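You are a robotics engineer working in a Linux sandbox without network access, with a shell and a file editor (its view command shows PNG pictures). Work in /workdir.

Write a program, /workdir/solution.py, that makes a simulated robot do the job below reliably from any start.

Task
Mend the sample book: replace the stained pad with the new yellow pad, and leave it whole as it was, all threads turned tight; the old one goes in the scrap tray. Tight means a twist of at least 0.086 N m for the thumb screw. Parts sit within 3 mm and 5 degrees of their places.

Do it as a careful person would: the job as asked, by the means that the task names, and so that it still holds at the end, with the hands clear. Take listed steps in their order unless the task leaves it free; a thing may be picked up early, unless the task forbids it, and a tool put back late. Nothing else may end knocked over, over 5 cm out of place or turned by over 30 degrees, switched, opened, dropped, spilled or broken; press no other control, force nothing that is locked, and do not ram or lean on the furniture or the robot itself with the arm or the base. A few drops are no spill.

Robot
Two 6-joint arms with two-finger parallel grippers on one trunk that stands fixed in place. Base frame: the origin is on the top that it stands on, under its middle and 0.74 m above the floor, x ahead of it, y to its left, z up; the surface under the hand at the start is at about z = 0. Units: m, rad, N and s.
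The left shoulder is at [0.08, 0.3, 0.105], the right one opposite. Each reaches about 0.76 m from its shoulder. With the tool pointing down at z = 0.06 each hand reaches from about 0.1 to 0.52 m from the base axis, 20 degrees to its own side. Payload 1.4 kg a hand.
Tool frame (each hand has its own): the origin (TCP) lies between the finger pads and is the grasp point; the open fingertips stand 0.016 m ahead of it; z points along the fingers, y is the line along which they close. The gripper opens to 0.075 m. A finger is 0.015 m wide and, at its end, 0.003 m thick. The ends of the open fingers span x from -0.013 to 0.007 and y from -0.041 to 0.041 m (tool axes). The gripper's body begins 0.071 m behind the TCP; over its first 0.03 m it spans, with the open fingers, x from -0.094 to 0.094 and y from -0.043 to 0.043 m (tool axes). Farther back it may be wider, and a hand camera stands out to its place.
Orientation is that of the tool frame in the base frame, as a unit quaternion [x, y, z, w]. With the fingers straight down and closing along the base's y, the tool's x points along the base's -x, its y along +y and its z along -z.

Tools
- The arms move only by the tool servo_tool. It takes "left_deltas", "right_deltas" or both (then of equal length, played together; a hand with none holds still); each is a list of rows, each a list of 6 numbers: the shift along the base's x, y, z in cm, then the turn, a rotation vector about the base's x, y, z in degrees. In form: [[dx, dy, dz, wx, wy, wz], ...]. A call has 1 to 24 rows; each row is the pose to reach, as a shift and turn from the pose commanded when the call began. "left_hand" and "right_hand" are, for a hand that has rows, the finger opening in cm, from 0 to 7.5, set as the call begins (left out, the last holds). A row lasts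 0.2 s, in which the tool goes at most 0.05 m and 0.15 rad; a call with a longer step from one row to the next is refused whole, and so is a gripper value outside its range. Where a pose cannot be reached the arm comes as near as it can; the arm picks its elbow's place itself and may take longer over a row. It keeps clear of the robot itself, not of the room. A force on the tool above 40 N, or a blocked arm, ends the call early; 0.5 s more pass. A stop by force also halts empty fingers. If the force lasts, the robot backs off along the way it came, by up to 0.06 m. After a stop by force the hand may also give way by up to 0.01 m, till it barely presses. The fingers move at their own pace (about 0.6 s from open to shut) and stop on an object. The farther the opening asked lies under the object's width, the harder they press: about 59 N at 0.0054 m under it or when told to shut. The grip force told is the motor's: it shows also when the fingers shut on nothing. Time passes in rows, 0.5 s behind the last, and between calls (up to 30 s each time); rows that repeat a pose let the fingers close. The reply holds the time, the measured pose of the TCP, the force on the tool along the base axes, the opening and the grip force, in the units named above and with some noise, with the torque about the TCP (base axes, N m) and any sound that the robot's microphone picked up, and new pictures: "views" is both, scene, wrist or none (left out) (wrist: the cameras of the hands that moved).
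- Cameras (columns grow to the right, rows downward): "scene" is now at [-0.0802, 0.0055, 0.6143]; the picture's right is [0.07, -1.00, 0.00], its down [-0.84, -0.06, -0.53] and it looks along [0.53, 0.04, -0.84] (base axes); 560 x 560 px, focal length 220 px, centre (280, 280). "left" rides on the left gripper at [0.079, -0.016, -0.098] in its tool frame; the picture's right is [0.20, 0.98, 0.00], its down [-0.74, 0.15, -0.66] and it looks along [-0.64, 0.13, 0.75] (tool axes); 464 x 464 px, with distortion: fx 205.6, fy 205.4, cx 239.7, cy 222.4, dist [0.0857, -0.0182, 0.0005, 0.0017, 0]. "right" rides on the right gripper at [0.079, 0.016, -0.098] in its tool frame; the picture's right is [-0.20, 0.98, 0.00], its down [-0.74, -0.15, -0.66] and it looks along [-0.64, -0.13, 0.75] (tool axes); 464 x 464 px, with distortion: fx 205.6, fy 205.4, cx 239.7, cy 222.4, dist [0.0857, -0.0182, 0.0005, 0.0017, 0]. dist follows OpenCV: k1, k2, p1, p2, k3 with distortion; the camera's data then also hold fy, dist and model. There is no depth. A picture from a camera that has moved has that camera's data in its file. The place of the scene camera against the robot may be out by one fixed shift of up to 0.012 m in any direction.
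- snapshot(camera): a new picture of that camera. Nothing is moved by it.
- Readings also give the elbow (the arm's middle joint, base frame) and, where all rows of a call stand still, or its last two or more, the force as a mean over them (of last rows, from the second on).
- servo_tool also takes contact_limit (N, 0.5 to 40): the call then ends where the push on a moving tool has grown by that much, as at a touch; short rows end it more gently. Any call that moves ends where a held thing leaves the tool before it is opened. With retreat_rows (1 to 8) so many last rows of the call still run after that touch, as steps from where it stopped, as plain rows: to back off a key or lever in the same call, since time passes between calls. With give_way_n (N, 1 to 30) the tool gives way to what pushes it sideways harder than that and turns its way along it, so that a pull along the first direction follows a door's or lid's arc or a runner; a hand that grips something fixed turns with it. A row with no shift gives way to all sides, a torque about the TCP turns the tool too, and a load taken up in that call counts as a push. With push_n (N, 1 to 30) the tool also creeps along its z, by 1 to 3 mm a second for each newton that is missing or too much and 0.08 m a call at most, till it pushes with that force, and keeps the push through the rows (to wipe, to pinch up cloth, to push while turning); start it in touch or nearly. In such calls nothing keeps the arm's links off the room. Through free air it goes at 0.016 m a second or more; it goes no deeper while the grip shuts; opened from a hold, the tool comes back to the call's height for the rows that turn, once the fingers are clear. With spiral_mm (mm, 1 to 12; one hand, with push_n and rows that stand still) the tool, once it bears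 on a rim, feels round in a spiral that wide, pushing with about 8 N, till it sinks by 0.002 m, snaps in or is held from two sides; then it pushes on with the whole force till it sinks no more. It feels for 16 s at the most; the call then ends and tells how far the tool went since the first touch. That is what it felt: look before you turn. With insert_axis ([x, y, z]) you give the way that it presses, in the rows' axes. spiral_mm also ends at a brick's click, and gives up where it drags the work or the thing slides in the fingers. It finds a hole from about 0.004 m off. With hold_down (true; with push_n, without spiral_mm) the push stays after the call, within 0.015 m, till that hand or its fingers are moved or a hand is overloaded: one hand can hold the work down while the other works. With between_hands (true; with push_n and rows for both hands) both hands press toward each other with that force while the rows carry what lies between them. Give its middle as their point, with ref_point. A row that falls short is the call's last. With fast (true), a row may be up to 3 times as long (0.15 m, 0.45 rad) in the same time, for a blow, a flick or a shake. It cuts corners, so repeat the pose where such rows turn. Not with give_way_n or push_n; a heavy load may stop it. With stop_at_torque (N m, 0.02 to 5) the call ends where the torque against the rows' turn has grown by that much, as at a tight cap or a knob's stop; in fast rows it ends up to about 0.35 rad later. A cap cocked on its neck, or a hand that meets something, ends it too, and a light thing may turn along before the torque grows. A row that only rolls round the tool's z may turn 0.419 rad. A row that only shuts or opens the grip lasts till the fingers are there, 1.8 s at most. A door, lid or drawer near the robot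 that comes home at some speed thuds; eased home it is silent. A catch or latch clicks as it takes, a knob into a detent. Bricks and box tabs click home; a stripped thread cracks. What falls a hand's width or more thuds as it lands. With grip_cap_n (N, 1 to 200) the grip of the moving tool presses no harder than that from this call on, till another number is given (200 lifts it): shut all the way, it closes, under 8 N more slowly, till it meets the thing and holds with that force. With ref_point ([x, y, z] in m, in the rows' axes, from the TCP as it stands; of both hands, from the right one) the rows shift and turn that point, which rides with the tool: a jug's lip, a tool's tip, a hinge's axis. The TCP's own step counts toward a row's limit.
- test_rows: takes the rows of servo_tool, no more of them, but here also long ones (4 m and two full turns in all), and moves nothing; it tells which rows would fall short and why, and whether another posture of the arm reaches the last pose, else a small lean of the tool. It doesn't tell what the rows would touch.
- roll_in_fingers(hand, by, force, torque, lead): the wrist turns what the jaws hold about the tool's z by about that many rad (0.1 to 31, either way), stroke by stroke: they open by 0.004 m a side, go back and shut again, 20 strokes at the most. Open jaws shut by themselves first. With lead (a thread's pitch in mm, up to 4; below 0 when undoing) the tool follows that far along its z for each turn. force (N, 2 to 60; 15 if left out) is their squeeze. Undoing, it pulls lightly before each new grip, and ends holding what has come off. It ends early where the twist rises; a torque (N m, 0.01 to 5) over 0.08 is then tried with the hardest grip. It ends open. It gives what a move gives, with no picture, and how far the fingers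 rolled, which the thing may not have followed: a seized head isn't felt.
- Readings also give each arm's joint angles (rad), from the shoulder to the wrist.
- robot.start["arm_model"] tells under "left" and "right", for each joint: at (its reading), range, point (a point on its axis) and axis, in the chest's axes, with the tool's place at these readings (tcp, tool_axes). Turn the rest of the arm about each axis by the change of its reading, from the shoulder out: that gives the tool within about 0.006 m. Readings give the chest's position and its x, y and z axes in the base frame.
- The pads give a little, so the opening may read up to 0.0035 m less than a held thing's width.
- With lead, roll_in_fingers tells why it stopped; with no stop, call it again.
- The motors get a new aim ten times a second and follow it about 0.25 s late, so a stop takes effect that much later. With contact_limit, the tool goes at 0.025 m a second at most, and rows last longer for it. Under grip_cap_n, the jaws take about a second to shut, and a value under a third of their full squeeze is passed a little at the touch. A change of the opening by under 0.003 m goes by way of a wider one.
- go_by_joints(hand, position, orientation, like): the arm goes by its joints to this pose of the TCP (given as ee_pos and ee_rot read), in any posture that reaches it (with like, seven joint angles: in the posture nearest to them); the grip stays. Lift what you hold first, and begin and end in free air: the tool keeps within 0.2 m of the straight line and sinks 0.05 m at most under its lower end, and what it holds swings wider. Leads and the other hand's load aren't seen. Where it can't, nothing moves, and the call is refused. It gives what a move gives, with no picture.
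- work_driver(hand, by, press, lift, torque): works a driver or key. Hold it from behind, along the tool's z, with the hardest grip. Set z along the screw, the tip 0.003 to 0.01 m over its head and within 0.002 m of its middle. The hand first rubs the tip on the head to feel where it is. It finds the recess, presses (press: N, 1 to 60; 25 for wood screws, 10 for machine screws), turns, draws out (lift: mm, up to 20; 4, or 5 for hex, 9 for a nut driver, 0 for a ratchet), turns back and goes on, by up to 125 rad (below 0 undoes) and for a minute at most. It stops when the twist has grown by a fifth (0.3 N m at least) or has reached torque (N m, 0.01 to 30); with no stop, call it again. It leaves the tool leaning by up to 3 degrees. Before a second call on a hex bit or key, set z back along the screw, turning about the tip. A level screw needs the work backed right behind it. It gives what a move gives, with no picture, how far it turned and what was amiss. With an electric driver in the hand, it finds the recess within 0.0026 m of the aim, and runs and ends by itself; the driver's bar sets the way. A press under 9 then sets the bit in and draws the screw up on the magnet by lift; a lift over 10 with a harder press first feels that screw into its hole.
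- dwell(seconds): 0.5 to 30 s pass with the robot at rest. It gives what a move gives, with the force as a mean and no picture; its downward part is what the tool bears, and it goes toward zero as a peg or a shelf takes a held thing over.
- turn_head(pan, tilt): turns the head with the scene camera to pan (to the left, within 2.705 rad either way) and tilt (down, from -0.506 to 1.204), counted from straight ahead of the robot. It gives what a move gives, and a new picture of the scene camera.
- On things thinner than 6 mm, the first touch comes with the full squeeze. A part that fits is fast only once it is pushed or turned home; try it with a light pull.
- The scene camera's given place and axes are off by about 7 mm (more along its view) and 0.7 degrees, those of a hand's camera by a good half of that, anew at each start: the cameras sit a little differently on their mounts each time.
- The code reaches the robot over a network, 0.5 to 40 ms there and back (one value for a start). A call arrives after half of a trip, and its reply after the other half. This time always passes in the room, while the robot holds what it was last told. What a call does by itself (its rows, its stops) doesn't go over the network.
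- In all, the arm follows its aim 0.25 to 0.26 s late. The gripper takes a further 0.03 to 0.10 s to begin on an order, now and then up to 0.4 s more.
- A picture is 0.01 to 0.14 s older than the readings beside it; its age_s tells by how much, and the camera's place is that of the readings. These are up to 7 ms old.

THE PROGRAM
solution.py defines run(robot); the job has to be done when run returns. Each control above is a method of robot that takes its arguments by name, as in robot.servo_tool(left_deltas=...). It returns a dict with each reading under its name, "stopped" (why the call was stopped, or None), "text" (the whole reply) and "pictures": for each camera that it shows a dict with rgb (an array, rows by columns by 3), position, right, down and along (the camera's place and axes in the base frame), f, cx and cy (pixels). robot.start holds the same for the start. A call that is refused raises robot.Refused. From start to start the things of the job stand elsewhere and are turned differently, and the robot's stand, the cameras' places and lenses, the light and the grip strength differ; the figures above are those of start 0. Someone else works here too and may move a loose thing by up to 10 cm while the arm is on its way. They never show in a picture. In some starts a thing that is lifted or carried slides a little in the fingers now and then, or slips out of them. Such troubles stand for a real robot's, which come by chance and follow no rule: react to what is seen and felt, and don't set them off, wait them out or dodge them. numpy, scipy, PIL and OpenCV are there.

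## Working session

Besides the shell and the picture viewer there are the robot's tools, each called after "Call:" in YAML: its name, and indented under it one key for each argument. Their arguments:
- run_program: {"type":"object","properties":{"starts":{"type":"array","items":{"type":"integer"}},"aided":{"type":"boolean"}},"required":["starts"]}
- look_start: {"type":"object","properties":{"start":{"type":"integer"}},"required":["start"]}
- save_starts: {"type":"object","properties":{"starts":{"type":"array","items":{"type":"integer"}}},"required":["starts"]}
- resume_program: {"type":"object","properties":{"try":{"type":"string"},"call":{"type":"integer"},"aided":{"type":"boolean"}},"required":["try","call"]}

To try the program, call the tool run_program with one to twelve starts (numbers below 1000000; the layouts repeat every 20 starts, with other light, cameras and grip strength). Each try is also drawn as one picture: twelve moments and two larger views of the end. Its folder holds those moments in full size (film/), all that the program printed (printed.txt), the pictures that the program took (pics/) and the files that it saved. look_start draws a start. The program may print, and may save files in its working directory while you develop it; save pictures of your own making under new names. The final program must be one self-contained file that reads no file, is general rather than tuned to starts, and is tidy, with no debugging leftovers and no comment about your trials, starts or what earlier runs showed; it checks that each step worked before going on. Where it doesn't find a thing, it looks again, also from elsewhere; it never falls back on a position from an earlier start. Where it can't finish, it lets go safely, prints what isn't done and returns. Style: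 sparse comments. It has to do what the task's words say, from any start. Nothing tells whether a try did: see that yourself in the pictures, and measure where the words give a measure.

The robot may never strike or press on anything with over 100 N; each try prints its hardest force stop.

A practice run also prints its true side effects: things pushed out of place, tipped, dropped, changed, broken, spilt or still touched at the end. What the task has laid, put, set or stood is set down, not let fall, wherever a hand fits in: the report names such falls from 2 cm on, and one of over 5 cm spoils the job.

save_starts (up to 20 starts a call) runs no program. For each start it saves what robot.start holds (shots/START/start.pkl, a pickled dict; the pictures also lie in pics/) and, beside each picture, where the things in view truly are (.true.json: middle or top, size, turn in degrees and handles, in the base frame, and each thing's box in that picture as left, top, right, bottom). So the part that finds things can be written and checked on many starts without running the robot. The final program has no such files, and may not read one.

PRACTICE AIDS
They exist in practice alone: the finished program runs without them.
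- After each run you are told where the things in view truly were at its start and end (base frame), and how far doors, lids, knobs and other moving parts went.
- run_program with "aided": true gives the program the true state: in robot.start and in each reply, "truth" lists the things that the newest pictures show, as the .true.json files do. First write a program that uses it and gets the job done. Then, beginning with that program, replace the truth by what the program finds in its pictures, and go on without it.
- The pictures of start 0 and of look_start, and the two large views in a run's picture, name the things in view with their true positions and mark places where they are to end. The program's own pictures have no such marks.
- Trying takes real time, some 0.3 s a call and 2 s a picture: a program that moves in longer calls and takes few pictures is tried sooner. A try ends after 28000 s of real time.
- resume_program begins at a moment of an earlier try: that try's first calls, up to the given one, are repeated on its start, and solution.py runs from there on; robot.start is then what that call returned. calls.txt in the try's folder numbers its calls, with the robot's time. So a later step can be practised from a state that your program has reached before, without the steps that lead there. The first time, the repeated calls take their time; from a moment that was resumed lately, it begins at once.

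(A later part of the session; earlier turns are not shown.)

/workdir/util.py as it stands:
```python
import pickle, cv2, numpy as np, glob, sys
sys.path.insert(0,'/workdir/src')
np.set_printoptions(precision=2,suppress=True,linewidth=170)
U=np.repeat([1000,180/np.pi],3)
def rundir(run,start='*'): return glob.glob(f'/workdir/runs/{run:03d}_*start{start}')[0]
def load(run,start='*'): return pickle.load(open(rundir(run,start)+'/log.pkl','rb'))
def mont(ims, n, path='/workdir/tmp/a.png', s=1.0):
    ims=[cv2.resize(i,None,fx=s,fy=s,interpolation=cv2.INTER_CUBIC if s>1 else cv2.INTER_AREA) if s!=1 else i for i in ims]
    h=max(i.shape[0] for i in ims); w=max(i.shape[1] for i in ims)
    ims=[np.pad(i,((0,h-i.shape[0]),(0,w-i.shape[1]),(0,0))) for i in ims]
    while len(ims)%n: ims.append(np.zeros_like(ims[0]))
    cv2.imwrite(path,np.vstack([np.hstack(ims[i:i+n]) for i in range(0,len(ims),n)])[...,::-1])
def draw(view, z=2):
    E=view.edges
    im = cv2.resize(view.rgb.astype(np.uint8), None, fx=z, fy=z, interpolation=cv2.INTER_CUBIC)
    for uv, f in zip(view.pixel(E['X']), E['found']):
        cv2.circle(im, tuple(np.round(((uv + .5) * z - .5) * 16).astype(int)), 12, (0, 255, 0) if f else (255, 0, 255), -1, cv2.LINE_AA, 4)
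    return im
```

```bash
cd /workdir && cat src/d_arm.py src/e_world.py
```

```text
from c_vision import *
# ---------------------------------------------------------------- moving

JOINTS = [0, 1, 3, 4, 5, 6]
FRICTION = np.array([6, 19, 16, 10, 10, 12]) * 1e-3     # rad by which each joint trails its command
PULSE = np.array([7, 32, 22, 10, 14, 14]) * 1e-3       # rad of a one-row pulse at which each joint breaks loose
COARSE = np.array([250, 200, 500, 60, 60, 60])          # per rad: how much rather the other joints make a correction
PLAY = 0.003                                            # rad of backlash to either side, at a guess
TIP = 17 * MM


class Trouble(Exception):
    pass


class Chain:
    """The arm's kinematics as the motors read them, in the base frame."""

    def __init__(self, start, hand):
        model = start['arm_model'][hand]
        chest = frame(np.array(start['chest axes']).T, start['chest position'])
        self.rest = np.array(model['at'])[JOINTS]
        self.low, self.high = np.array(model['range'])[JOINTS].T
        self.points = carry(chest, np.array(model['point'])[JOINTS])
        axes = np.array(model['axis'])[JOINTS] @ chest[:3, :3].T
        self.axes = axes / np.linalg.norm(axes, axis=1)[:, None]
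        self.tool = chest @ frame(Rotation.from_matrix(np.array(model['tool_axes']).T).as_matrix(), model['tcp'])

    def forward(self, q):
        T, axes, points = np.eye(4), np.zeros((6, 3)), np.zeros((6, 3))
        for j, (axis, point, turn) in enumerate(zip(self.axes, self.points, q - self.rest)):
            axes[j], points[j] = T[:3, :3] @ axis, carry(T, point)
            R = rot(axis * turn)
            T = T @ frame(R, point - R @ point)
        T = T @ self.tool
        return T, np.vstack([np.cross(axes, T[:3, 3] - points).T, axes.T])

    def margin(self, q):
        return -1. if q is None else min((q - self.low).min(), (self.high - q).min())


class Arm:
    """One arm. error holds its joint offsets, shift against the board, sag and backlash, learnt from pictures."""

    def __init__(self, job, name):
        self.job, self.name, self.side = job, name, 1 if name == 'left' else -1
        self.chain = Chain(job.robot.start, name)
        self.error, self.slack = np.r_[np.zeros(13), PLAY, np.zeros(5)], np.zeros(6)
        self.cov = np.diag(np.r_[np.array([1.2, 1.5, 1.5, 2, 2, 2.5]) * DEG, 0.012, 0.012, 0.002,
                                 0.05, 0.1, 0.3, 0.3, np.full(6, 0.6 * PLAY)] ** 2)
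        self.q = self.mount = self.held = self.grip = self.rest_load = None
        self.route, self.shots = [], []
        self.pulse, self.bias = np.array([PULSE, PULSE]), np.zeros(6)
        self.read(job.robot.start)
        self.anchor()
        self.rest_load = self.load(*self.chain.forward(self.q))

    def read(self, reply):
        self.told = frame(Rotation.from_quat(reply[self.name + '_ee_rot']).as_matrix(), reply[self.name + '_ee_pos'])
        self.opening = reply[self.name + '_gripper_width']
        self.twist = reply[self.name + '_ft_torque'][2]
        q = np.array(reply[self.name + '_joint angles'])[JOINTS]
        T, J = self.chain.forward(q)
        w = np.repeat([1e4, 1.2e3], 3)
        q = q + np.linalg.lstsq(np.vstack([J * w[:, None], 2e3 * np.eye(6)]),
                                np.r_[gap(self.told, T) * w, np.zeros(6)], rcond=None)[0]
        if self.q is not None:
            step = np.abs(q - self.q)
            for a, b in zip([self.q, *self.route], [*self.route, q]):
                self.slack = (self.slack + (b - a) / PLAY).clip(-1, 1)
            self.cov[:6, :6] += np.diag((np.minimum(step, 0.002) * (step > 0.0008) + 0.008 * step) ** 2)
        self.q, self.route = q, []

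    def anchor(self):
        """Takes the commanded pose to be where the arm stands, as after a call that moved it by itself."""
        self.aim = self.chain.forward(self.q)[0]

    @staticmethod
    def load(T, J):
        return (J[2] + np.cross(J[3:].T, T[:3, :3] @ [-0.04, 0, -0.11])[:, 2])[1:5]

    def model(self, q):
        """True tool pose at these readings, with its derivatives by the joints and by the error terms."""
        load = self.load(*self.chain.forward(q)) - self.rest_load
        sag = np.r_[0, load * self.error[9:13], 0]
        T, J = self.chain.forward(q + self.error[:6] + sag - self.slack * self.error[13:])
        J = np.kron(np.eye(2), self.job.base[:3, :3]) @ J
        return (frame(p=self.error[6:9]) @ self.job.base @ T, J,
                np.hstack([J, np.eye(6)[:, :3], J[:, 1:5] * load, -J * self.slack]))

    @property
    def tool(self):
        return self.model(self.q)[0]

    def joints_for(self, T, q=None):
        q = np.array(self.chain.rest if q is None else q)
        for _ in range(30):
            now, J, _ = self.model(q)
            miss = gap(T, now)
            if np.abs(miss).max() < 2e-5:
                return q
            d = np.linalg.solve(J.T @ J + 1e-6 * np.eye(6), J.T @ miss)
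            q += d * min(1, 0.5 / np.abs(d).max())
        return None

    def margin(self, T):
        return self.chain.margin(self.joints_for(T))

    def bearing(self, point):
        d = point - carry(self.job.base, self.chain.points[0])
        return np.arctan2(d[1], d[0])

    def eased(self, T, q=None, margin=0.035):
        """Joints for T, leaning the tool outward as far as the reach asks for."""
        axis = rot(UP * self.bearing(T[:3, 3])) @ [0, -1, 0]
        for lean in np.arange(0, 30, 1.5) * DEG:
            found = self.joints_for(frame(rot(axis * lean) @ T[:3, :3], T[:3, 3]), q)
            if self.chain.margin(found) >= margin:
                return found
        raise Trouble(f'the {self.name} arm cannot reach its goal')

    def play(self, path, opening=None, **options):
        """Commands these joint positions in turn, as rows of servo_tool."""
        poses, pace = [self.aim], 3 if options.get('fast') else 1
        for q in path:
            T = self.chain.forward(np.clip(q + self.bias, self.chain.low + 0.004, self.chain.high - 0.004))[0]
            before, d = poses[-1], gap(T, poses[-1])
            n = int(max(np.linalg.norm(d[:3]) / 0.045, np.linalg.norm(d[3:]) / 0.14) / pace) + 1
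            poses += [moved(before, d * (k + 1) / n) for k in range(n)]
        if opening is not None:
            options[self.name + '_hand'] = round(float(np.clip(opening * 100, 0, 7.5)), 2)
        for i in range(1, len(poses), 20):
            part = poses[i:i + 20]
            options[self.name + '_deltas'] = [(gap(T, self.aim) * np.repeat([100, 1 / DEG], 3)).tolist() for T in part]
            reply = self.job.call('servo_tool', **options)
            self.aim = part[-1]
            if reply['stopped'] or 'short by' in reply['text']:
                self.anchor()
            if reply['stopped']:
                raise Trouble(f"the {self.name} arm was stopped: {reply['stopped']}")
        return reply

    def follow(self, path, **options):
        """Goes along a joint path, leading each joint by its friction."""
        path = np.array([self.q, *path])
        lead = 0.8 * FRICTION * np.tanh(np.diff(path, axis=0) / 0.0015)
        rows, self.route = path[1:] + lead, list(path[1:-2])
        return self.play([*rows, rows[-1], path[-1]], **options)

    def line(self, T, speed=0.02):
        """A joint path that takes the tool straight to T, at about speed (m a row)."""
        start, end = self.tool, self.eased(T)
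        length = max(np.linalg.norm(T[:3, 3] - start[:3, 3]), 0.2 * np.abs(end - self.q).max())
        n = int(1.5 * length / speed) + 2
        path = [self.q]
        for t in (1 - np.cos(np.pi * np.arange(1, n) / n)) / 2:
            R = self.model(self.q + t * (end - self.q))[0][:3, :3]
            path.append(self.eased(frame(R, start[:3, 3] + t * (T[:3, 3] - start[:3, 3])), path[-1], 0.01))
        return path[1:] + [end]

    def glide(self, T, speed=0.02, **options):
        """Goes straight to T through free air, and learns from where it lands how the arm sags."""
        path = self.line(T, speed)
        went = np.abs(path[-1] - self.q) > 0.01
        reply = self.follow(path, **options)
        self.bias += 0.25 * went * (path[-1] - self.q).clip(-0.015, 0.015)
        return reply

    def trim(self, T, tolerance, offset=np.eye(4), tries=12):
        """Brings the frame at offset from the tool to T by short pulses; tolerance is in mm and degrees."""
        weight = 1 / (np.array(tolerance) * np.repeat([MM, DEG], 3))
        for _ in range(tries):
            tool, J, _ = self.model(self.q)
            miss = gap(T, tool @ offset) * weight
            if np.abs(miss).max() < 1:
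                return True
            J = lever(tool[:3, :3] @ offset[:3, 3]) @ J * weight[:, None]
            free = np.ones(6, bool)
            for _ in range(3):
                A = J * free
                step = np.linalg.solve(A.T @ A + np.diag((COARSE * 0.3) ** 2), A.T @ miss)
                ahead = np.where(step > 0, self.chain.high - self.q, self.q - self.chain.low)
                free &= (np.linalg.norm(J * step, axis=0) > 0.4) & (np.abs(step) > PULSE / 25) & (ahead > 0.02)
            if not free.any():
                break
            before, way, size = self.q, np.sign(step) * free, np.abs(step).clip(0, 0.02)
            which = (way > 0).astype(int), np.arange(6)
            self.play([before + way * (self.pulse[which] + 1.2 * size), before + way * size])
            went = (self.q - before) * way
            self.pulse[which] += free * np.where(went < 0.0005, 0.15 * PULSE, 0.5 * (size - went).clip(-0.01, 0.004))
            self.pulse = self.pulse.clip(0.3 * PULSE, 2 * PULSE)
        return False

    def press(self, depth):
        """Lowers the tool by the shoulder alone, which keeps it from straying sideways."""
        shoulder = np.eye(6)[1] / -self.model(self.q)[1][2, 1]
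        lead = np.sign(shoulder * depth) * FRICTION
        steps = np.linspace(0, depth, int(abs(depth) / (1.5 * MM)) + 2)
        self.play([self.q + lead + shoulder * d for d in [*steps, depth, depth]])

    def fingers(self, opening, **options):
        """Opens or shuts the fingers where the arm stands, and waits until they are there."""
        options[self.name + '_hand'] = round(float(min(opening * 100, 7.5)), 2)
        options[self.name + '_deltas'] = [[0] * 6]
        for _ in range(4):
            reply = self.job.call('servo_tool', **options)
            if reply['stopped']:
                self.anchor()
            if self.opening > min(opening, 0.075) - 2 * MM if opening else reply[self.name + '_gripper_force'] > 15:
                return

    def camera(self):
        """Expected pose of the hand's camera, and how it depends on the error terms."""
        T, _, G = self.model(self.q)
        return T @ self.mount, lever(T[:3, :3] @ self.mount[:3, 3]) @ G

    def learn(self, pose, cov):
        """Takes in a fitted camera pose."""
        for _ in range(2):
            expected, G = self.camera()
            S = G @ self.cov @ G.T + 1e-10 * np.eye(6)
            K = self.cov @ G.T @ np.linalg.inv(S)
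            self.error = self.error + K @ gap(pose, expected)
        self.cov = self.cov - K @ (S - cov) @ K.T
from d_arm import *
# ---------------------------------------------------------------- keeping track

STILL = spread([0.2, 0.2, 0], [0, 0, 0.12])
JOSTLED = spread([0.7, 0.7, 0], [0, 0, 0.4])
SHIFTED = spread([3, 3, 0], [0, 0, 3])
ASKEW = spread([2, 2, 3], [3, 3, 2])


class World:
    def __init__(self, robot):
        self.robot, self.luck = robot, np.random.default_rng(0)
        self.board, self.book = make_board(), make_book()
        self.old, self.new = make_pad('stained pad', at(0, 0, GREEN_TOP)), make_pad('new pad', at(*RESTS[0], REST_TOP))
        self.cover, self.tray = make_cover(at(0, 0, PAD_TOP)), make_tray(at(-55, -225, BOARD_TOP))
        self.screws = [make_screw(f'{side} thumb screw', at(x, y, COVER_TOP))
                       for side, (x, y) in zip(('left', 'right'), POSTS)]
        self.things = [self.old, self.new, self.cover, self.tray, *self.screws]
        self.bodies = [self.board, self.book, *self.things]
        for thing in (self.old, self.cover, *self.screws):
            self.seat(thing, thing.pose)
        self.base, self.jostled = np.eye(4), True
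        self.arms = [Arm(self, 'left'), Arm(self, 'right')]
        self.left, self.right = self.arms

    def call(self, control, **arguments):
        reply = getattr(self.robot, control)(**arguments)
        if 'left_ee_pos' in reply:
            for arm in self.arms:
                arm.read(reply)
                if arm.held:
                    arm.held.pose = arm.tool @ arm.grip
        return reply

    def find_board(self):
        picture = self.robot.start['pictures']['scene']
        for pan, dip in ((0, 1), (0.4, 0.9), (-0.4, 0.9), (None, None)):
            view = View(picture)
            found = sweep(view, [], self.bodies, [at(310, 0, 0, a * DEG) for a in range(-20, 21, 4)], grid(130, 250, 6))
            if found:
                view.pose = inv(found[0][1]) @ view.told
                fit(view, spread(np.array([12, 12, 7]), np.array([0.7, 0.7, 3])), self.bodies, self.bodies)
                if self.board.seen > 0.45:
                    where, eye = view.told @ inv(view.pose), view.told[:3, 3]
                    ray = where[:3, 3] - eye
                    self.base = inv(frame(rot(UP * heading(where)), eye - ray * eye[2] / ray[2]))
                    return
            if pan is not None:
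                picture = self.call('turn_head', pan=pan, tilt=dip)['pictures']['scene']
        raise Trouble('the work board was not found')

    def calibrate(self, arm, picture):
        """Adds a picture of the empty fingers to those from which the camera's mount is found."""
        view = View(picture)
        arm.shots.append((view, arm.opening))
        arm.mount, share = find_mount(arm.shots, inv(arm.told) @ view.told)
        return share

    def seat(self, thing, pose):
        """Notes that a thing sits on the book's posts, at this pose in the book."""
        thing.holder, thing.seat, thing.pose = self.book, pose, self.book.pose @ pose

    def look(self, arm, loose=None, empty=False):
        """Takes a picture with the hand's camera and updates the arm, its load, the book and the loose things.

        loose gives the covariance of each body that may be off its place; empty also finds the camera's mount."""
        picture = self.call('snapshot', camera=arm.name)['pictures'][arm.name]
        if empty:
            self.calibrate(arm, picture)
        view = View(picture)
        view.pose, G = arm.camera()
        cov = G @ arm.cov @ G.T + 1e-10 * np.eye(6)
        hand = make_hand(arm.tool, arm.opening, 1.2)
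        hands = [hand] + [make_hand(other.tool, other.opening, 8) for other in self.arms if other is not arm]
        self.book.cov = JOSTLED if self.jostled else STILL
        for thing in self.things:
            thing.cov = None
            if thing.holder is self.book:
                thing.pose, thing.cov = self.book.pose @ thing.seat, STILL
        riding = [hand]
        if arm.held:
            arm.held.pose = arm.tool @ arm.grip
            arm.held.cov = spread(arm.held.slip[:3], arm.held.slip[3:], arm.tool[:3, :3])
            riding.append(arm.held)
        for body, doubt in (loose or {}).items():
            body.cov = doubt
        wanted = [self.board] + [b for b in self.bodies if b.cov is not None]
        doubt = 2.5 * np.sqrt(np.trace(cov[3:, 3:]) / 3 + np.trace(cov[:3, :3]) / 0.12)
        best_fit(view, cov, self.bodies + hands, wanted, riding, min(doubt, 0.2) if doubt > 0.035 else 0)
        arm.learn(view.pose, view.cov)
        if arm.held:
            arm.grip = arm.mount @ inv(view.pose) @ arm.held.pose
        self.jostled = False
        return view
```

```bash
cd /workdir && cat src/f_job.py flow.py dev.py
```

```text
from e_world import *
# ---------------------------------------------------------------- the job

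CLEAR = 92 * MM             # height of the TCP at which the empty fingers pass over everything
CARRY = 53 * MM             # height of the underside of a carried thing
HOLD = 21.5 * MM            # of the TCP over the collar of a gripped screw
PITCH, THREAD = 0.7 * MM, 6
SQUEEZE = 26                # N; the fingers slip on a screw's head at about 0.011 N m for each newton
ROUGH, FINE = (1.2, 1.2, 2, 2, 2, 4), (0.3, 0.3, 1.5, 1.5, 1.5, 0.2)


def screw_grip(screw, yaw):
    return frame(pointing(yaw), screw.pose[:3, 3] + UP * HOLD)


def flat_grip(thing, side, lean, low):
    """The tool in the frame of a pad or cover, gripping across it with the fingertips low over its underside."""
    R = pointing(side * np.pi / 2, lean)
    tips = np.array([[5 * MM, 0, TIP], [-8 * MM, 0, TIP]]) @ R.T
    return frame(R, [0, -(R @ [-3 * MM, 0, 12 * MM])[1], low - tips[:, 2].min()])


def align(a, b):
    """The smallest rotation that takes the direction a to b."""
    axis = np.cross(a, b)
    return rot(axis / (np.linalg.norm(axis) + 1e-12) * np.arctan2(np.linalg.norm(axis), np.dot(a, b)))


class Job(World):
    def travel(self, arm, T, height=CLEAR, **options):
        """Goes up to this height, across, and down to T."""
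        if arm.tool[2, 3] < height - 4 * MM:
            arm.glide(raised(arm.tool, height - arm.tool[2, 3]), 0.01)
        arm.glide(raised(T, max(height - T[2, 3], 0)), 0.025, **options)
        if T[2, 3] < height:
            arm.glide(T, 0.01)

    def begin(self, arm):
        """Finds the mount of the hand's camera and the arm's errors, on the way to the book."""
        self.calibrate(arm, self.robot.start['pictures'][arm.name])
        self.look(arm)
        for x, y, z, yaw in ((0, 190, 120, 20), (-20, 130, 110, 70), (0, 90, 110, 30)):
            arm.glide(frame(pointing(-arm.side * yaw * DEG), np.array([x, arm.side * y, z]) * MM))
            self.look(arm, empty=True)

    def withdraw(self, arm):
        home = carry(self.base, np.array([0.27, arm.side * 0.35, 0.13]))
        self.travel(arm, frame(pointing(heading(self.base)), home), 0.105)

    def swing_room(self, arm, screw):
        """The yaws between which the hand can turn about a screw."""
        top = np.r_[screw.pose[:2, 3], (COVER_TOP + 5) * MM + HOLD]
        yaws = arm.bearing(top) + np.arange(-100, 101, 10) * DEG
        good = np.r_[0, [arm.margin(frame(pointing(yaw), top)) > 0.04 for yaw in yaws], 0]
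        runs = np.flatnonzero(np.diff(good)).reshape(-1, 2)
        if not len(runs):
            return 0., 0.
        first, last = runs[np.diff(runs).argmax()]
        return yaws[first], yaws[last - 1]

    def swing(self, arm, centre, start, end, rise, step, **options):
        """Turns the hand about the upright through centre."""
        path = [arm.q]
        for t in np.linspace(0, 1, int(abs(end - start) / step) + 3)[1:]:
            path.append(arm.eased(frame(pointing(start + t * (end - start)), centre + UP * rise * t), path[-1], 0.02))
        arm.follow(path[1:], fast=True, **options)
        arm.bias += 0.25 * (path[-1] - arm.q).clip(-0.015, 0.015) * (arm.opening > 0.03)

    def close_on(self, arm, thing, pose, tolerance, loose=None):
        """Brings the open fingers to pose(), which may change with each look, and shuts them on the thing."""
        for _ in range(4):
            self.look(arm, loose)
            if (np.abs(gap(pose(), arm.tool)) < 1.5 * np.array(tolerance) * np.repeat([MM, DEG], 3)).all():
                break
            if arm.trim(pose(), tolerance) and tolerance is ROUGH:
                break
        arm.fingers(0, grip_cap_n=SQUEEZE)
        self.jostled = thing.holder is self.book
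        if not -3.5 * MM < arm.opening - thing.width < 1.5 * MM:
            raise Trouble(f'the {thing.name} is not between the fingers')

    def hold(self, arm, thing):
        """Notes that the thing now rides in the fingers, which have centred it."""
        grip, middle = inv(arm.tool) @ thing.pose, UP * thing.height / 2
        if thing in self.screws:
            R = align(grip[:3, 2], grip[:3, 2] * [1, 0, 1]) @ grip[:3, :3]
        else:
            R = align(grip[:3, 0], grip[:3, 0] * [0, 1, 0]) @ grip[:3, :3]
        arm.held, arm.grip, thing.holder = thing, frame(R, carry(grip, middle) * [1, 0, 1] - R @ middle), None

    def let_go(self, arm, room=12 * MM):
        if arm.held:
            arm.play([arm.q])
        arm.fingers(arm.opening + room)
        arm.held = None

    def stroke(self, arm, screw, start, end, tolerance=ROUGH):
        """Swings the open hand to start, grips the screw and turns it to end."""
        now = arm.bearing(screw.pose[:3, 3])
        now += (heading(arm.tool) - np.pi - now + np.pi) % (2 * np.pi) - np.pi
        if arm.opening < 0.03:
            self.let_go(arm, 16 * MM)
        self.swing(arm, screw.pose[:3, 3] + UP * (HOLD + 2 * MM), now, start, -2 * MM, 0.3)
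        self.close_on(arm, screw, lambda: screw_grip(screw, start), tolerance)
        self.turn(arm, screw, start, end)

    def turn(self, arm, screw, start, end):
        rise = PITCH * (end - start) / (2 * np.pi)
        self.swing(arm, screw.pose[:3, 3] + UP * (HOLD - MM), start, end, rise, 0.22)
        height = np.clip(screw.seat[2, 3] + rise - COVER_TOP * MM, 0, PITCH * THREAD)
        self.seat(screw, raised(screw.seat, COVER_TOP * MM + height - screw.seat[2, 3]))

    def unscrew(self, arm, screw):
        """Turns the screw out, and ends holding it clear of the cover."""
        low, high = self.swing_room(arm, screw)
        self.travel(arm, raised(screw_grip(screw, low), 22 * MM), opening=0.04)
        self.look(arm)
        arm.glide(screw_grip(screw, low), 0.008)
        # the strokes without a test end short of the thread's end, so the screw is never left loose in the post
        safe = 2 * np.pi * THREAD - 30 * DEG
        count = int(np.ceil(safe / (high - low)))
        for _ in range(count):
            self.stroke(arm, screw, low, low + safe / count)
        for _ in range(count):
            self.stroke(arm, screw, low, high, (0.6, 0.6, 1.5, 1.5, 1.5, 4))
            if self.comes_out(arm, screw):
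                return
        raise Trouble(f'the {screw.name} would not come out')

    def comes_out(self, arm, screw):
        """Lifts the gripped screw a little and sees whether the book stays down; if not, lowers it again."""
        self.look(arm)
        self.hold(arm, screw)
        book, start = self.book.pose, arm.tool
        for _ in range(6):
            lift = arm.tool[2, 3] - start[2, 3]
            if lift > 2.8 * MM:
                break
            arm.press(-(3.8 * MM - lift) - _ * MM)
        self.look(arm, {self.book: ASKEW})
        follows = carry(self.book.pose, screw.seat[:3, 3])[2] - screw.seat[2, 3]
        lift = arm.tool[2, 3] - start[2, 3]
        self.debug(f'lifted {lift * 1000:.1f} follows {follows * 1000:.1f}', screw, book)
        self.book.pose = book
        if lift > 2 * MM and follows < 0.4 * lift:
            return True
        arm.press(lift + 2 * MM)
        self.let_go(arm, 16 * MM)
        self.seat(screw, screw.seat)
        return False

    def parking_grip(self, arm, point):
        """The tool for a screw that stands at point: turned to reach well, and leaning no more than it must."""
        above = point + UP * (HOLD + (SHANK + 5) * MM)
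        yaws = arm.bearing(point) + np.arange(60, 111, 5) * DEG
        for lean in np.arange(0, 13, 2) * DEG:
            outward = rot(rot(UP * arm.bearing(point)) @ [0, -lean, 0])
            margin, yaw = max((arm.margin(frame(outward @ pointing(yaw), above)), yaw) for yaw in yaws)
            if margin > 0.08:
                break
        return frame(outward @ pointing(yaw), point + outward @ UP * HOLD)

    def park(self, arm, screw, hole):
        mouth = at(*hole, BLOCK_TOP)[:3, 3]
        R = (self.parking_grip(arm, mouth) @ arm.grip)[:3, :3]
        goal = frame(R, mouth + R @ UP * SHANK * MM * 0.7 * [1, 1, 0])
        arm.glide(raised(arm.tool, CARRY + SHANK * MM - screw.pose[2, 3]), 0.005)
        arm.glide(frame(R, (screw.pose[:3, 3] + goal[:3, 3]) / 2 * [1, 1, 0] + UP * (CARRY + SHANK * MM)) @ inv(arm.grip))
        arm.glide(raised(goal, (SHANK + 5) * MM) @ inv(arm.grip), 0.01)
        self.insert(arm, lambda: goal, SHANK * MM, (0.4, 0.4, 1.5, 3, 3, 10))
        self.let_go(arm, 16 * MM)
        screw.pose = at(*hole, BLOCK_TOP)
        arm.glide(raised(arm.tool, 15 * MM), 0.005)
        self.look(arm, {screw: ASKEW})
        self.debug('parked', screw, at(*hole, BLOCK_TOP))

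    def plan_grip(self, arm, thing, goal):
        low = 3 * MM if thing is not self.cover else max(-3 * MM, (BOARD_TOP + 0.7) * MM - thing.pose[2, 3])
        for lean in np.arange(0, 28, 3) * DEG:
            for side in (-arm.side, arm.side):
                grip = flat_grip(thing, side, lean, low)
                if all(arm.margin(raised(pose, height) @ grip) > 0.08
                       for pose in (thing.pose, goal) for height in (0, CARRY + 3 * MM - pose[2, 3])):
                    return grip
        raise Trouble(f'the {arm.name} hand has no grip on the {thing.name}')

    def pick(self, arm, thing, goal):
        """Grips a pad or the cover so that it can be taken to goal, and lifts it."""
        loose = None if thing.holder else {thing: SHIFTED}
        grip = self.plan_grip(arm, thing, goal)
        self.travel(arm, raised(thing.pose @ grip, 22 * MM), opening=0.075)
        self.look(arm, loose)
        self.debug('found', thing, np.eye(4))
        arm.glide(thing.pose @ grip, 0.006)
        self.close_on(arm, thing, lambda: thing.pose @ grip, (0.7, 1.5, 0.9, 1.5, 1, 0.7), loose)
        self.look(arm, loose)
        self.hold(arm, thing)
        arm.glide(raised(arm.tool, CARRY - thing.pose[2, 3]), 0.003)
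        self.jostled = True
        self.look(arm)
        self.debug('lifted', thing, np.eye(4))

    def bring(self, arm, goal, gap_left):
        """Carries the held thing level to gap_left over goal."""
        arm.glide(raised(goal, CARRY - goal[2, 3]) @ inv(arm.grip), 0.02)
        if goal[2, 3] + gap_left < CARRY - 8 * MM:
            self.look(arm)
            arm.glide(raised(goal, gap_left) @ inv(arm.grip), 0.006)

    def set_down(self, arm, goal):
        thing = arm.held
        self.bring(arm, goal, 8 * MM)
        self.look(arm)
        arm.trim(raised(goal, 6 * MM), (1.5, 1.5, 3, 1, 1, 1), arm.grip)
        arm.glide(raised(goal, -2.5 * MM) @ inv(arm.grip), 0.002)
        self.look(arm)
        self.debug('down', thing, goal)
        self.let_go(arm, 10 * MM)
        arm.glide(raised(arm.tool, 25 * MM), 0.006)
        self.look(arm, {thing: ASKEW})
        self.debug('set', thing, goal)
        thing.pose = at(*thing.pose[:2, 3] / MM, goal[2, 3] / MM, heading(thing.pose))

    def stack(self, arm, height):
        """Threads the held pad or cover on the posts, down to this height."""
        thing, seat = arm.held, at(0, 0, height)
        depth = (POST_TOP - height) * MM
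        self.bring(arm, self.book.pose @ seat, depth + 3 * MM)
        self.insert(arm, lambda: self.book.pose @ seat, depth, FINE)
        self.let_go(arm)
        self.seat(thing, seat)
        arm.glide(raised(arm.tool, 20 * MM), 0.006)
        self.look(arm, {thing: ASKEW})
        self.debug('stacked', thing, self.book.pose @ seat)

    def insert(self, arm, goal, depth, tolerance, slack=1.3 * MM):
        """Lowers the held thing to goal(), over the last depth of which it runs in a hole or on the posts."""
        thing = arm.held
        for attempt in range(8):
            shift = np.r_[np.cos(2.4 * attempt), np.sin(2.4 * attempt), 0] * 0.4 * MM * np.sqrt(max(attempt - 1, 0))
            for _ in range(5):
                self.look(arm)
                above = frame(p=shift + UP * (depth + 3 * MM)) @ goal()
                if (np.abs(gap(above, thing.pose)) < 1.3 * np.array(tolerance) * np.repeat([MM, DEG], 3)).all():
                    break
                if abs(above[2, 3] - thing.pose[2, 3]) > 4 * MM:
                    arm.glide(above @ inv(arm.grip), 0.004)
                arm.trim(above, tolerance, arm.grip)
            self.debug('above', thing, goal())
            if np.linalg.norm(gap(above, thing.pose)[:3]) > 4 * MM:
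                break
            arm.press(thing.pose[2, 3] - goal()[2, 3] - depth + min(depth, 4 * MM) + 3 * MM)
            self.debug('pressed', thing, goal())
            if thing.pose[2, 3] < goal()[2, 3] + depth - 1.5 * MM:
                if thing.pose[2, 3] > goal()[2, 3] + slack:
                    arm.glide(raised(goal(), -2 * MM) @ inv(arm.grip), 0.002)
                self.jostled = True
                self.look(arm)
                self.debug('down', thing, goal())
                if thing.pose[2, 3] < goal()[2, 3] + slack:
                    return
            arm.glide(raised(arm.tool, goal()[2, 3] + depth + 3 * MM - thing.pose[2, 3]), 0.003)
            self.jostled = True
        raise Trouble(f'the {thing.name} would not go into place')

    def screw_in(self, arm, screw, post):
        """Takes a parked screw to its post and turns it tight."""
        grip = lambda: self.parking_grip(arm, screw.pose[:3, 3])
        self.travel(arm, raised(grip(), 12 * MM), opening=0.04)
        self.look(arm, {screw: SHIFTED})
        first = grip()
        arm.glide(first, 0.005)
        self.close_on(arm, screw, lambda: frame(first[:3, :3], screw.pose[:3, 3] - first[:3, 2] * HOLD),
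                      (0.6, 0.6, 1, 1.5, 1.5, 4), {screw: JOSTLED})
        self.look(arm, {screw: JOSTLED})
        self.debug('gripped', screw, np.eye(4))
        self.hold(arm, screw)
        arm.glide(raised(arm.tool, 12 * MM), 0.003)
        seat = at(*post, COVER_TOP + PITCH * THREAD / MM)
        low, high = self.swing_room(arm, Body('', [], seat))
        seat = seat @ at(0, 0, 0, high - heading(frame(pointing(0.)) @ arm.grip))
        above = raised(self.book.pose @ seat, 7 * MM)
        arm.glide(frame(screw.pose[:3, :3], (screw.pose[:3, 3] + above[:3, 3]) / 2 * [1, 1, 0] + UP * (CARRY + SHANK * MM)) @ inv(arm.grip), 0.01)
        arm.glide(raised(above, 3 * MM) @ inv(arm.grip), 0.01)
        self.save('over' + screw.name[0])
        self.insert(arm, lambda: self.book.pose @ seat, (POST_TOP + SHANK) * MM - seat[2, 3], (0.3, 0.3, 1.5, 1.5, 1.5, 5))
        self.save('in' + screw.name[0])
        arm.held = None
        self.seat(screw, seat)
        self.turn(arm, screw, high, low)
        twists = [arm.twist]
        for _ in range(int(2 * np.pi * (THREAD + 3) / (high - low))):
            self.debug(f'twist {twists[-1]}', screw, self.book.pose)
            self.stroke(arm, screw, high, low)
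            twists.append(arm.twist)
            if len(twists) > 4 and min(twists[-2:]) > np.median(twists) + 0.12:
                break
        else:
            raise Trouble(f'the {screw.name} did not turn tight')
        self.debug(f'twist {twists[-1]}', screw, self.book.pose)
        self.let_go(arm, 16 * MM)
from dev import *
from f_job import *
def flow(w, first=None, last=None):
    L, R = w.arms
    def begun(): w.find_board(); w.begin(R); w.withdraw(R); w.begin(L)
    def out(i):
        s = w.screws[i]
        a = max(w.arms, key=lambda a: np.diff(w.swing_room(a, s))[0] + 0.3 * (a is L)); s.arm = a
        if a is R: w.withdraw(L)
        w.unscrew(a, s)
    def park(i):
        s = w.screws[i]; w.park(s.arm, s, PARKING[i])
        if s.arm is R: w.withdraw(R)
    def cover():
        goal = at(*RESTS[1], REST_TOP); w.pick(L, w.cover, goal); w.set_down(L, goal); w.withdraw(L)
    def old():
        goal = raised(w.tray.pose, 4 * MM); w.pick(R, w.old, goal); w.set_down(R, goal); w.withdraw(R)
    def back(i):
        s = w.screws[i]
        if s.arm is R: w.withdraw(L)
        w.screw_in(s.arm, s, POSTS[i])
    steps = [('begun', begun), ('outl', lambda: out(0)), ('parkedl', lambda: park(0)), ('outr', lambda: out(1)), ('parkedr', lambda: park(1)), ('cover', cover), ('old', old),
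             ('new', lambda: w.pick(L, w.new, at(0, 0, GREEN_TOP))), ('stacked', lambda: w.stack(L, GREEN_TOP)), ('cover2', lambda: w.pick(L, w.cover, at(0, 0, PAD_TOP))),
             ('covered', lambda: w.stack(L, PAD_TOP)), ('tightl', lambda: back(0)), ('tightr', lambda: back(1)), ('done', lambda: [w.withdraw(a) for a in w.arms])]
    names = [n for n, _ in steps]
    for n, f in steps[names.index(first) + 1 if first else 0:names.index(last) + 1 if last else None]:
        f(); w.save(n)
"""development wrapper: logs calls, fits and checkpoints"""
import sys, os, pickle, time
sys.path.insert(0, '/workdir'); sys.path.insert(0, '/workdir/src')
from util import *
class Rec:
    def __init__(s, robot):
        s._r = robot; s.start = robot.start; s.Refused = robot.Refused; s.n = 0; s.truth = robot.start.get('truth'); s.t = 0
        s.log = []; s.looks = []
    def __getattr__(s, name):
        if name.startswith('_'): raise AttributeError(name)
        def f(**kw):
            r = getattr(s._r, name)(**kw); s.n += 1; s.t = r.get('time_s', s.t)
            if r.get('truth'): s.truth = r['truth']
            s.log.append((s.n, name, kw, {k: v for k, v in r.items() if k != 'pictures'}))
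            return r
        return f
def note(*a):
    with open('notes.txt', 'a') as f: print(*a, file=f)
def extra(r):
    return [l for l in r['text'].split('\n') if not any(l.startswith(p) for p in ('time_s', 'left_', 'right_', 'chest', 'head pan'))]
def mixin(Base):
    class Dev(Base):
        def look(self, arm, *a, **kw):
            before = arm.tool; pre = [(b.pose, b.holder and b.holder.name) for b in self.bodies]; cam, G = arm.camera(); cc = G @ arm.cov @ G.T
            v = super().look(arm, *a, **kw); R = self.robot
            R.looks.append(dict(n=R.n, arm=arm.name, png=cv2.imencode('.png', v.rgb.astype(np.uint8))[1], f=v.f, centre=v.centre, dist=v.dist, cam0=cam, cov=cc, cam=v.pose, mount=arm.mount,
                                tool=arm.tool, opening=arm.opening, held=arm.held and arm.held.name, pre=pre, post=[(b.name, b.pose, b.cov, b.shown, b.seen) for b in self.bodies],
                                truth=[self.true(b) for b in self.bodies] if self.origin is not None else None))
            os.makedirs('fit', exist_ok=True)
            cv2.imwrite(f'fit/{R.n:04d}.jpg', draw(v)[:680, :, ::-1], [1, 90])
            w = [b for b in self.bodies if b.cov is not None or b in (self.board, self.book)]
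            note(R.n, 'look', arm.name[0], (arm.tool[:3, 3] * 1000).round(1), 'jump', (gap(arm.tool, before) * U).round(1), 'book', (gap(self.book.pose, np.eye(4)) * U)[[0, 1, 2, 5]].round(1), ' '.join('%s:%d/%.2f' % (b.name[:4], b.shown, b.seen) for b in w if b.shown))
            return v
        def true(self, body):
            """true pose numbers in the board frame"""
            T = self.robot.truth or []
            name = {'new pad': 'yellow pad', 'cover': 'titled cover', 'book': 'back cover', 'work board': 'grey work board'}.get(body.name, 'thumb screw' if 'screw' in body.name else body.name)
            c = [t for t in T if t['name'] == name and 'centre' in t]
            if not c: return None
            t = min(c, key=lambda t: np.linalg.norm(np.array(t['centre']) - self.origin - body.pose[:3, 3]))
            return ((np.array(t['centre']) - self.origin) * 1000).round().astype(int).tolist(), t['yaw'] + 90, t['tilt']
        def tell(self, body):
            mid = body.pose @ [0, 0, .0025 if 'screw' in body.name else body.height / 2, 1]
            note(self.robot.n, body.name, 'est', mid[:3] * 1000, (Rotation.from_matrix(body.pose[:3, :3]).as_rotvec() * U[3:]).round(1), 'true', self.true(body))
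        def debug(self, tag, thing, goal):
            note(self.robot.n, tag, gap(thing.pose, goal) * U, 'true', self.true(thing))
        def save(self, tag):
            R = self.robot; self.ncalls = R.n; self.robot = None; shots = [a.shots for a in self.arms]
            for a in self.arms: a.shots = []
            cls = self.__class__; self.__class__ = Base
            pickle.dump(self, open(f'state_{tag}.pkl', 'wb'))
            self.__class__ = cls; self.robot = R
            for a, s in zip(self.arms, shots): a.shots = s
            note(R.n, 'CHECKPOINT', tag, 't=%.0f' % R.t)
    return Dev
from scipy.spatial.transform import Rotation
from a_geometry import gap
def begin(Base, robot, state=None):
    R = Rec(robot); Dev = mixin(Base)
    if state:
        w = pickle.load(open(state, 'rb')); w.__class__ = Dev; w.robot = R; R.n = getattr(w, 'ncalls', 190)
    else:
        w = Dev(R)
        w.origin = np.array([t for t in R.truth if t['name'] == 'back cover'][0]['centre']) * [1, 1, 0] if R.truth else None
    return w
def end(w):
    pickle.dump(w.robot.log, open('log.pkl', 'wb')); pickle.dump(w.robot.looks, open('looks.pkl', 'wb'))
def guarded(w, f):
    import traceback; t0 = time.time()
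    try: f()
    except Exception as e: note(traceback.format_exc()); print('FAILED', repr(e)[:150])
    note('real', round(time.time() - t0), 'sim', w.robot.t); end(w)
```

```bash
cd /workdir && cat util.py off.py replay.py tmp/r.py; ls runs; ls runs/016_start1 | head -30; cat runs/016_start7/notes.txt | grep -v look | head -120
```

```text
import pickle, cv2, numpy as np, glob, sys
sys.path.insert(0,'/workdir/src')
np.set_printoptions(precision=2,suppress=True,linewidth=170)
U=np.repeat([1000,180/np.pi],3)
def rundir(run,start='*'): return glob.glob(f'/workdir/runs/{run:03d}_*start{start}')[0]
def load(run,start='*'): return pickle.load(open(rundir(run,start)+'/log.pkl','rb'))
def mont(ims, n, path='/workdir/tmp/a.png', s=1.0):
    ims=[cv2.resize(i,None,fx=s,fy=s,interpolation=cv2.INTER_CUBIC if s>1 else cv2.INTER_AREA) if s!=1 else i for i in ims]
    h=max(i.shape[0] for i in ims); w=max(i.shape[1] for i in ims)
    ims=[np.pad(i,((0,h-i.shape[0]),(0,w-i.shape[1]),(0,0))) for i in ims]
    while len(ims)%n: ims.append(np.zeros_like(ims[0]))
    cv2.imwrite(path,np.vstack([np.hstack(ims[i:i+n]) for i in range(0,len(ims),n)])[...,::-1])
def draw(view, z=2):
    E=view.edges
    im = cv2.resize(view.rgb.astype(np.uint8), None, fx=z, fy=z, interpolation=cv2.INTER_CUBIC)
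    for uv, f in zip(view.pixel(E['X']), E['found']):
        cv2.circle(im, tuple(np.round(((uv + .5) * z - .5) * 16).astype(int)), 12, (0, 255, 0) if f else (255, 0, 255), -1, cv2.LINE_AA, 4)
    return im
"""offline tools on recorded looks"""
import sys; sys.path.insert(0,'/workdir')
from util import *
from f_job import *
def looks(run,start): return pickle.load(open(rundir(run,start)+'/looks.pkl','rb'))
def mkview(L,key='cam'):
    T=L[key]
    v=View(dict(rgb=cv2.imdecode(L['png'],1),f=L['f'][0],fy=L['f'][1],cx=L['centre'][0]+.5,cy=L['centre'][1]+.5,dist=L['dist'],right=T[:3,0],down=T[:3,1],along=T[:3,2],position=T[:3,3]))
    return v
def scene(L):
    bs=[make_board(),make_book(),make_pad('stained pad',np.eye(4)),make_pad('new pad',np.eye(4)),make_cover(np.eye(4)),make_tray(np.eye(4)),make_screw('left thumb screw',np.eye(4)),make_screw('right thumb screw',np.eye(4))]
    for b,p in zip(bs,L['post']): b.pose=p[1]; b.cov=p[2]
    return bs
def wire(v,bodies,X,half,z,col=(0,255,255)):
    c=v.pixel(np.array(X)*MM); x0,y0=(c-half).astype(int)
    im=cv2.warpAffine(v.rgb,np.array([[1/z,0,x0+.5/z-.5],[0,1/z,y0+.5/z-.5]]),(2*half*z,2*half*z),flags=cv2.INTER_CUBIC|cv2.WARP_INVERSE_MAP).clip(0,255).astype(np.uint8)
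    for b in bodies:
        eye=carry(inv(b.pose),v.pose[:3,3])
        for s in b.solids:
            front=(s.planes[:,:3]@eye+s.planes[:,3]>0)[s.sides].any(1)
            for e in s.ends[front]:
                n=int(np.linalg.norm(e[1]-e[0])/.0015)+2
                if n>200: continue
                P=v.pixel(carry(b.pose,np.linspace(e[0],e[1],n)))
                for p in ((P-[x0,y0]+.5)*z-.5):
                    if 0<=p[0]<im.shape[1] and 0<=p[1]<im.shape[0]: cv2.circle(im,tuple(np.round(p*16).astype(int)),12,col,-1,cv2.LINE_AA,4)
    return im
"""re-runs the estimator on a recorded run; compares held things with the truth"""
from off import *
import time
class Fake: pass
def replay(run,start,upto=9999,show=None,quiet=False):
    LK={L['n']:L for L in looks(run,start)}; log=load(run,start)
    r=Fake(); 
    try: r.start=pickle.load(open(rundir(run,start)+'/start.pkl','rb'))
    except FileNotFoundError: r.start=pickle.load(open(f'/workdir/shots/{start}/start.pkl','rb'))
    w=World(r); w.base=pickle.load(open(rundir(run,start)+'/state_begun.pkl','rb')).base
    out=[]; views={}; byname={b.name:b for b in w.bodies}; last=None
    for n,name,kw,rep in log:
        if n>upto: break
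        if 'left_ee_pos' in rep:
            for a in w.arms: a.read(rep)
        if n not in LK: continue
        L=LK[n]; a=getattr(w,L['arm']); a.mount=L['mount']
        if 'slack' in L: a.slack=L['slack']
        v=mkview(L); pic=dict(rgb=v.rgb,f=v.f[0],fy=v.f[1],cx=v.centre[0]+.5,cy=v.centre[1]+.5,dist=v.dist,right=[1,0,0],down=[0,1,0],along=[0,0,1],position=[0,0,0])
        w.call=lambda *x,**k: dict(pictures={a.name:pic})
        loose={}
        for i,(b,(pose,holder),post) in enumerate(zip(w.bodies,L['pre'],L['post'])):
            if i==0: continue
            if b.name==L['held']:
                if a.held is not b:
                    if last['post'][i][2] is None: b.pose=last['post'][i][1]
                    Job.hold(w,a,b); tool=a.tool
                    a.grip=inv(last_tool)@b.pose; g=a.grip; b.pose=tool@g; Job.hold(w,a,b)
                continue
            if a.held is b: a.held=None; b.pose=pose
            if i>1:
                if holder:
                    bk=L['pre'][1][0]; p=inv(bk)@pose
                    w.seat(b,at(*(POSTS[i-6] if i>5 else (0,0)),p[2,3]/MM if i>5 else (43 if i==4 else 34)))
                else:
                    b.holder=None
                    if last is None or np.abs(pose-last['post'][i][1]).max()>1e-9: b.pose=pose
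            if post[2] is not None and post[2][0,0]>(0.8*MM)**2 or (post[2] is not None and i>1 and not holder): loose[b]=post[2]
        w.jostled=L['post'][1][2][0,0]>(0.3*MM)**2
        before=a.tool; bk=w.book.pose; v=w.look(a,loose); last=L; last_tool=a.tool
        res=dict(n=n,arm=a.name,tool=a.tool,jump=gap(a.tool,before)*U,old=gap(a.tool,L['tool'])*U,seen={b.name:(b.shown,b.seen) for b in w.bodies if b.cov is not None or b is w.board},merits=v.merits,sd=np.sqrt(np.diag(v.cov))*U,book=gap(w.book.pose,np.eye(4))*U,tbook=L['truth'][1])
        if a.held:
            i=w.bodies.index(a.held); t=L['truth'][i]; b=a.held
            if t:
                f=lambda P:(P@[0,0,.0025 if 'screw' in b.name else b.height/2,1])[:3]*1000-t[0]
                res.update(held=b.name,err=f(b.pose),olderr=f(L['post'][i][1]))
        if w.book in loose: w.book.pose=bk
        out.append(res)
        if show and n in show: views[n]=draw(v)
    return out,views
def report(out,each=False):
    for nm in sorted({o['held'] for o in out if 'held' in o}):
        e=np.array([o['err'] for o in out if o.get('held')==nm]); e0=np.array([o['olderr'] for o in out if o.get('held')==nm])
        print('%-18s n=%2d'%(nm,len(e)),'mean',e.mean(0),'rms',np.sqrt((e**2).mean(0)),'| old rms',np.sqrt((e0**2).mean(0)))
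    j=np.array([o['jump'] for o in out[10:]]); print('jump rms',np.sqrt((j**2).mean(0)),'max',np.abs(j).max(0))
import sys; sys.path.insert(0,'/workdir')
from replay import *
from multiprocessing import Pool
def f(a): return replay(*a)[0]
if __name__=='__main__':
    t=time.time(); runs=[(int(x.split(':')[0]),int(x.split(':')[1])) for x in sys.argv[1:]]
    with Pool(2) as p: outs=p.map(f,runs)
    for r,o in zip(runs,outs): print(r); report(o)
    pickle.dump(dict(zip(runs,outs)),open('/workdir/tmp/outs.pkl','wb')); print(time.time()-t)
002_start1
003_start1
004_start1
005_start0
005_start3
005_start5
006_start2
007_start2
008_start1
009_start1
010_start1
011_start1
012_start1
013_start1
014_start1
015_start1
015_start7
016_start1
016_start7
calls.txt
film
film.png
fit
log.pkl
looks.pkl
notes.txt
pics
printed.txt
solution.py
state_begun.pkl
state_cover.pkl
state_new.pkl
state_old.pkl
state_outl.pkl
state_outr.pkl
state_parkedl.pkl
state_parkedr.pkl
17 CHECKPOINT begun t=29
92 lifted 4.7 follows -0.7 [15.85 54.93 55.85 -0.28 -1.14 -0.24] true ([16, 54, 59], 151.0, 1)
92 CHECKPOINT outl t=172
123 above [ 0.11 -0.36 10.8   0.02  0.14 -0.48] true ([110, 24, 36], 158.0, 0)
124 pressed [-0.87 -0.17  1.42  0.33  1.31 -0.48] true ([109, 24, 27], 158.0, 1)
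126 down [-0.55 -0.14  1.26 -0.12  0.08 -0.41] true ([109, 24, 27], 158.0, 0)
130 parked [-1.07  0.68 -0.49 -0.44  0.66  0.01] true ([109, 24, 27], 158.0, 0)
130 CHECKPOINT parkedl t=212
242 lifted 4.1 follows -0.1 [ 15.12 -54.9   55.33  -0.39  -0.7   -0.19] true ([15, -56, 57], 148.0, 1)
242 CHECKPOINT outr t=395
251 above [ 0.05  0.13 10.97 -0.02 -0.06 -0.48] true ([110, -24, 36], 165.0, 1)
252 pressed [-1.41  0.59  2.43  0.43  1.06 -0.5 ] true ([109, -24, 28], 165.0, 1)
254 down [-1.26  0.41  0.89 -0.04  0.2  -0.42] true ([109, -24, 27], 165.0, 1)
258 parked [-1.4   0.43  0.35 -0.    0.35 -0.02] true ([109, -24, 27], 165.0, 0)
258 CHECKPOINT parkedr t=416
263 found [-0.69 -1.18 43.   -0.   -0.    0.13] true ([0, -1, 45], 0.0, 0)
274 lifted [ 0.12 -1.5  49.25 -0.08  0.05 -0.2 ] true ([1, -2, 51], 0.0, 0)
282 down [-1.16 -0.44  0.9  -0.19  0.25 -0.04] true ([29, 226, 23], 0.0, 2)
286 set [-1.14 -0.27  0.17  1.2   0.15 -0.27] true ([29, 226, 22], 0.0, 0)
288 CHECKPOINT cover t=462
292 found [ 0.13 -0.86 34.   -0.   -0.    0.05] true ([0, -1, 39], 0.0, 0)
316 lifted [ 0.42 -0.31 58.87  0.48 -0.29  0.08] true ([1, -1, 63], 0.0, 1)
324 down [ 1.15  0.22  0.1   0.18  0.1  -0.11] true ([-54, -225, 21], 0.0, 0)
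328 set [ 0.96  0.48  0.17  0.22  0.11 -0.05] true ([-54, -225, 21], 0.0, 0)
331 CHECKPOINT old t=522
334 found [-60.22 225.89  20.     0.    -0.     0.13] true ([-60, 225, 25], 0.0, 0)
347 lifted [-61.66 222.82  49.72   0.94   0.02   0.32] true ([-61, 225, 54], 0.0, 0)
347 CHECKPOINT new t=544
356 above [-0.   -0.35 15.09  0.18  0.55 -0.03] true ([0, -1, 53], 0.0, 0)
357 pressed [-1.7   0.61  4.57  1.32  2.14 -0.  ] true ([-1, 0, 43], 0.0, 2)
359 down [0.   0.25 0.49 0.08 0.23 0.03] true ([0, -1, 38], 0.0, 0)
363 stacked [ 0.09  0.17  0.4  -0.35 -0.12 -0.22] true ([0, -1, 39], 0.0, 0)
363 CHECKPOINT stacked t=564
367 found [ 28.98 226.38  20.     0.    -0.    -0.38] true ([29, 226, 22], 0.0, 0)
375 lifted [ 27.48 224.7   47.78   0.75   0.78  -0.38] true ([28, 226, 50], 0.0, 1)
375 CHECKPOINT cover2 t=582
396 above [ 0.13  0.09  5.75 -0.29 -0.06 -0.05] true ([0, -1, 51], 0.0, 0)
397 pressed [-0.48  0.79  0.13  0.4   0.79 -0.04] true ([0, -1, 45], 0.0, 1)
398 down [-0.4   0.67  0.41 -0.53  0.64 -0.  ] true ([0, -1, 45], 0.0, 1)
402 stacked [-0.44  0.56  0.17  0.04 -0.43  0.21] true ([0, -1, 45], 0.0, 0)
402 CHECKPOINT covered t=610
423 gripped [108.39  24.55  23.51  -0.44   0.66  -0.02] true ([109, 24, 27], 158.0, 1)
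430 CHECKPOINT overl t=665
444 above [ 0.35 -0.15  6.17 -0.18 -0.29  0.16] true ([15, 54, 60], -37.0, 1)
445 pressed [-0.2   0.15 -0.75  0.56  0.73  0.11] true ([15, 54, 54], -37.0, 1)
446 down [ 0.22  0.54 -0.67  0.52  0.69  0.05] true ([15, 54, 54], -37.0, 1)
446 CHECKPOINT inl t=679
448 twist 0.04 [ 14.64  55.1   50.81  -0.     0.   164.18] true ([16, 54, 53], 152.0, 0)
454 twist 0.09 [ 14.61  55.11  50.42  -0.     0.   164.18] true ([16, 55, 53], -46.0, 0)
460 twist 0.09 [ 14.87  55.04  50.03  -0.     0.   164.18] true ([16, 55, 52], 116.0, 0)
466 twist 0.09 [ 14.94  55.02  49.64  -0.     0.   164.18] true ([15, 55, 52], -82.0, 0)
472 twist 0.07 [ 15.06  54.98  49.26  -0.     0.   164.18] true ([15, 55, 52], 79.0, 0)
477 twist 0.07 [ 15.04  54.99  48.87  -0.     0.   164.18] true ([15, 55, 51], 241.0, 0)
484 twist 0.05 [ 15.05  54.99  48.48  -0.     0.   164.18] true ([15, 55, 51], 43.0, 0)
489 twist 0.05 [ 15.23  54.94  48.09  -0.     0.   164.18] true ([15, 55, 51], 205.0, 0)
495 twist 0.11 [ 15.18  54.95  47.7   -0.     0.   164.18] true ([16, 55, 50], 6.0, 0)
500 twist 0.06 [ 15.33  54.91  47.31  -0.     0.   164.18] true ([15, 55, 50], 168.0, 0)
505 twist 0.16 [ 15.41  54.89  47.    -0.     0.   164.18] true ([15, 55, 50], -30.0, 0)
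511 twist 0.29 [ 15.47  54.87  47.    -0.     0.   164.18] true ([15, 55, 49], 270.0, 0)
516 twist 0.1 [ 15.54  54.85  47.    -0.     0.   164.18] true ([16, 56, 49], 269.0, 0)
Traceback (most recent call last):
  File "/workdir/dev.py", line 70, in guarded
    try: f()
         ~^^
  File "solution.py", line 5, in <lambda>
    guarded(w, lambda: flow(w))
                       ~~~~^^^
  File "/workdir/flow.py", line 27, in flow
    f(); w.save(n)
    ~^^
  File "/workdir/flow.py", line 24, in <lambda>
    ('covered', lambda: w.stack(L, PAD_TOP)), ('tightl', lambda: back(0)), ('tightr', lambda: back(1)), ('done', lambda: [w.withdraw(a) for a in w.arms])]
                                                                 ~~~~^^^
  File "/workdir/flow.py", line 21, in back
    w.screw_in(s.arm, s, POSTS[i])
    ~~~~~~~~~~^^^^^^^^^^^^^^^^^^^^
  File "/workdir/src/f_job.py", line 294, in screw_in
    self.stroke(arm, screw, high, low)
    ~~~~~~~~~~~^^^^^^^^^^^^^^^^^^^^^^^
  File "/workdir/src/f_job.py", line 105, in stroke
    self.turn(arm, screw, start, end)
    ~~~~~~~~~^^^^^^^^^^^^^^^^^^^^^^^^
  File "/workdir/src/f_job.py", line 109, in turn
    self.swing(arm, screw.pose[:3, 3] + UP * (HOLD - MM), start, end, rise, 0.22)
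    ~~~~~~~~~~^^^^^^^^^^^^^^^^^^^^^^^^^^^^^^^^^^^^^^^^^^^^^^^^^^^^^^^^^^^^^^^^^^^
  File "/workdir/src/f_job.py", line 66, in swing
    arm.follow(path[1:], fast=True, **options)
    ~~~~~~~~~~^^^^^^^^^^^^^^^^^^^^^^^^^^^^^^^^
  File "/workdir/src/d_arm.py", line 148, in follow
    return self.play([*rows, rows[-1], path[-1]], **options)
           ~~~~~~~~~^^^^^^^^^^^^^^^^^^^^^^^^^^^^^^^^^^^^^^^^
  File "/workdir/src/d_arm.py", line 140, in play
    raise Trouble(f"the {self.name} arm was stopped: {reply['stopped']}")
d_arm.Trouble: the left arm was stopped: stopped in row 11 (left hand): the held thing left the tool; the commanded pose is now the measured one

real 906 sim 836.3
```

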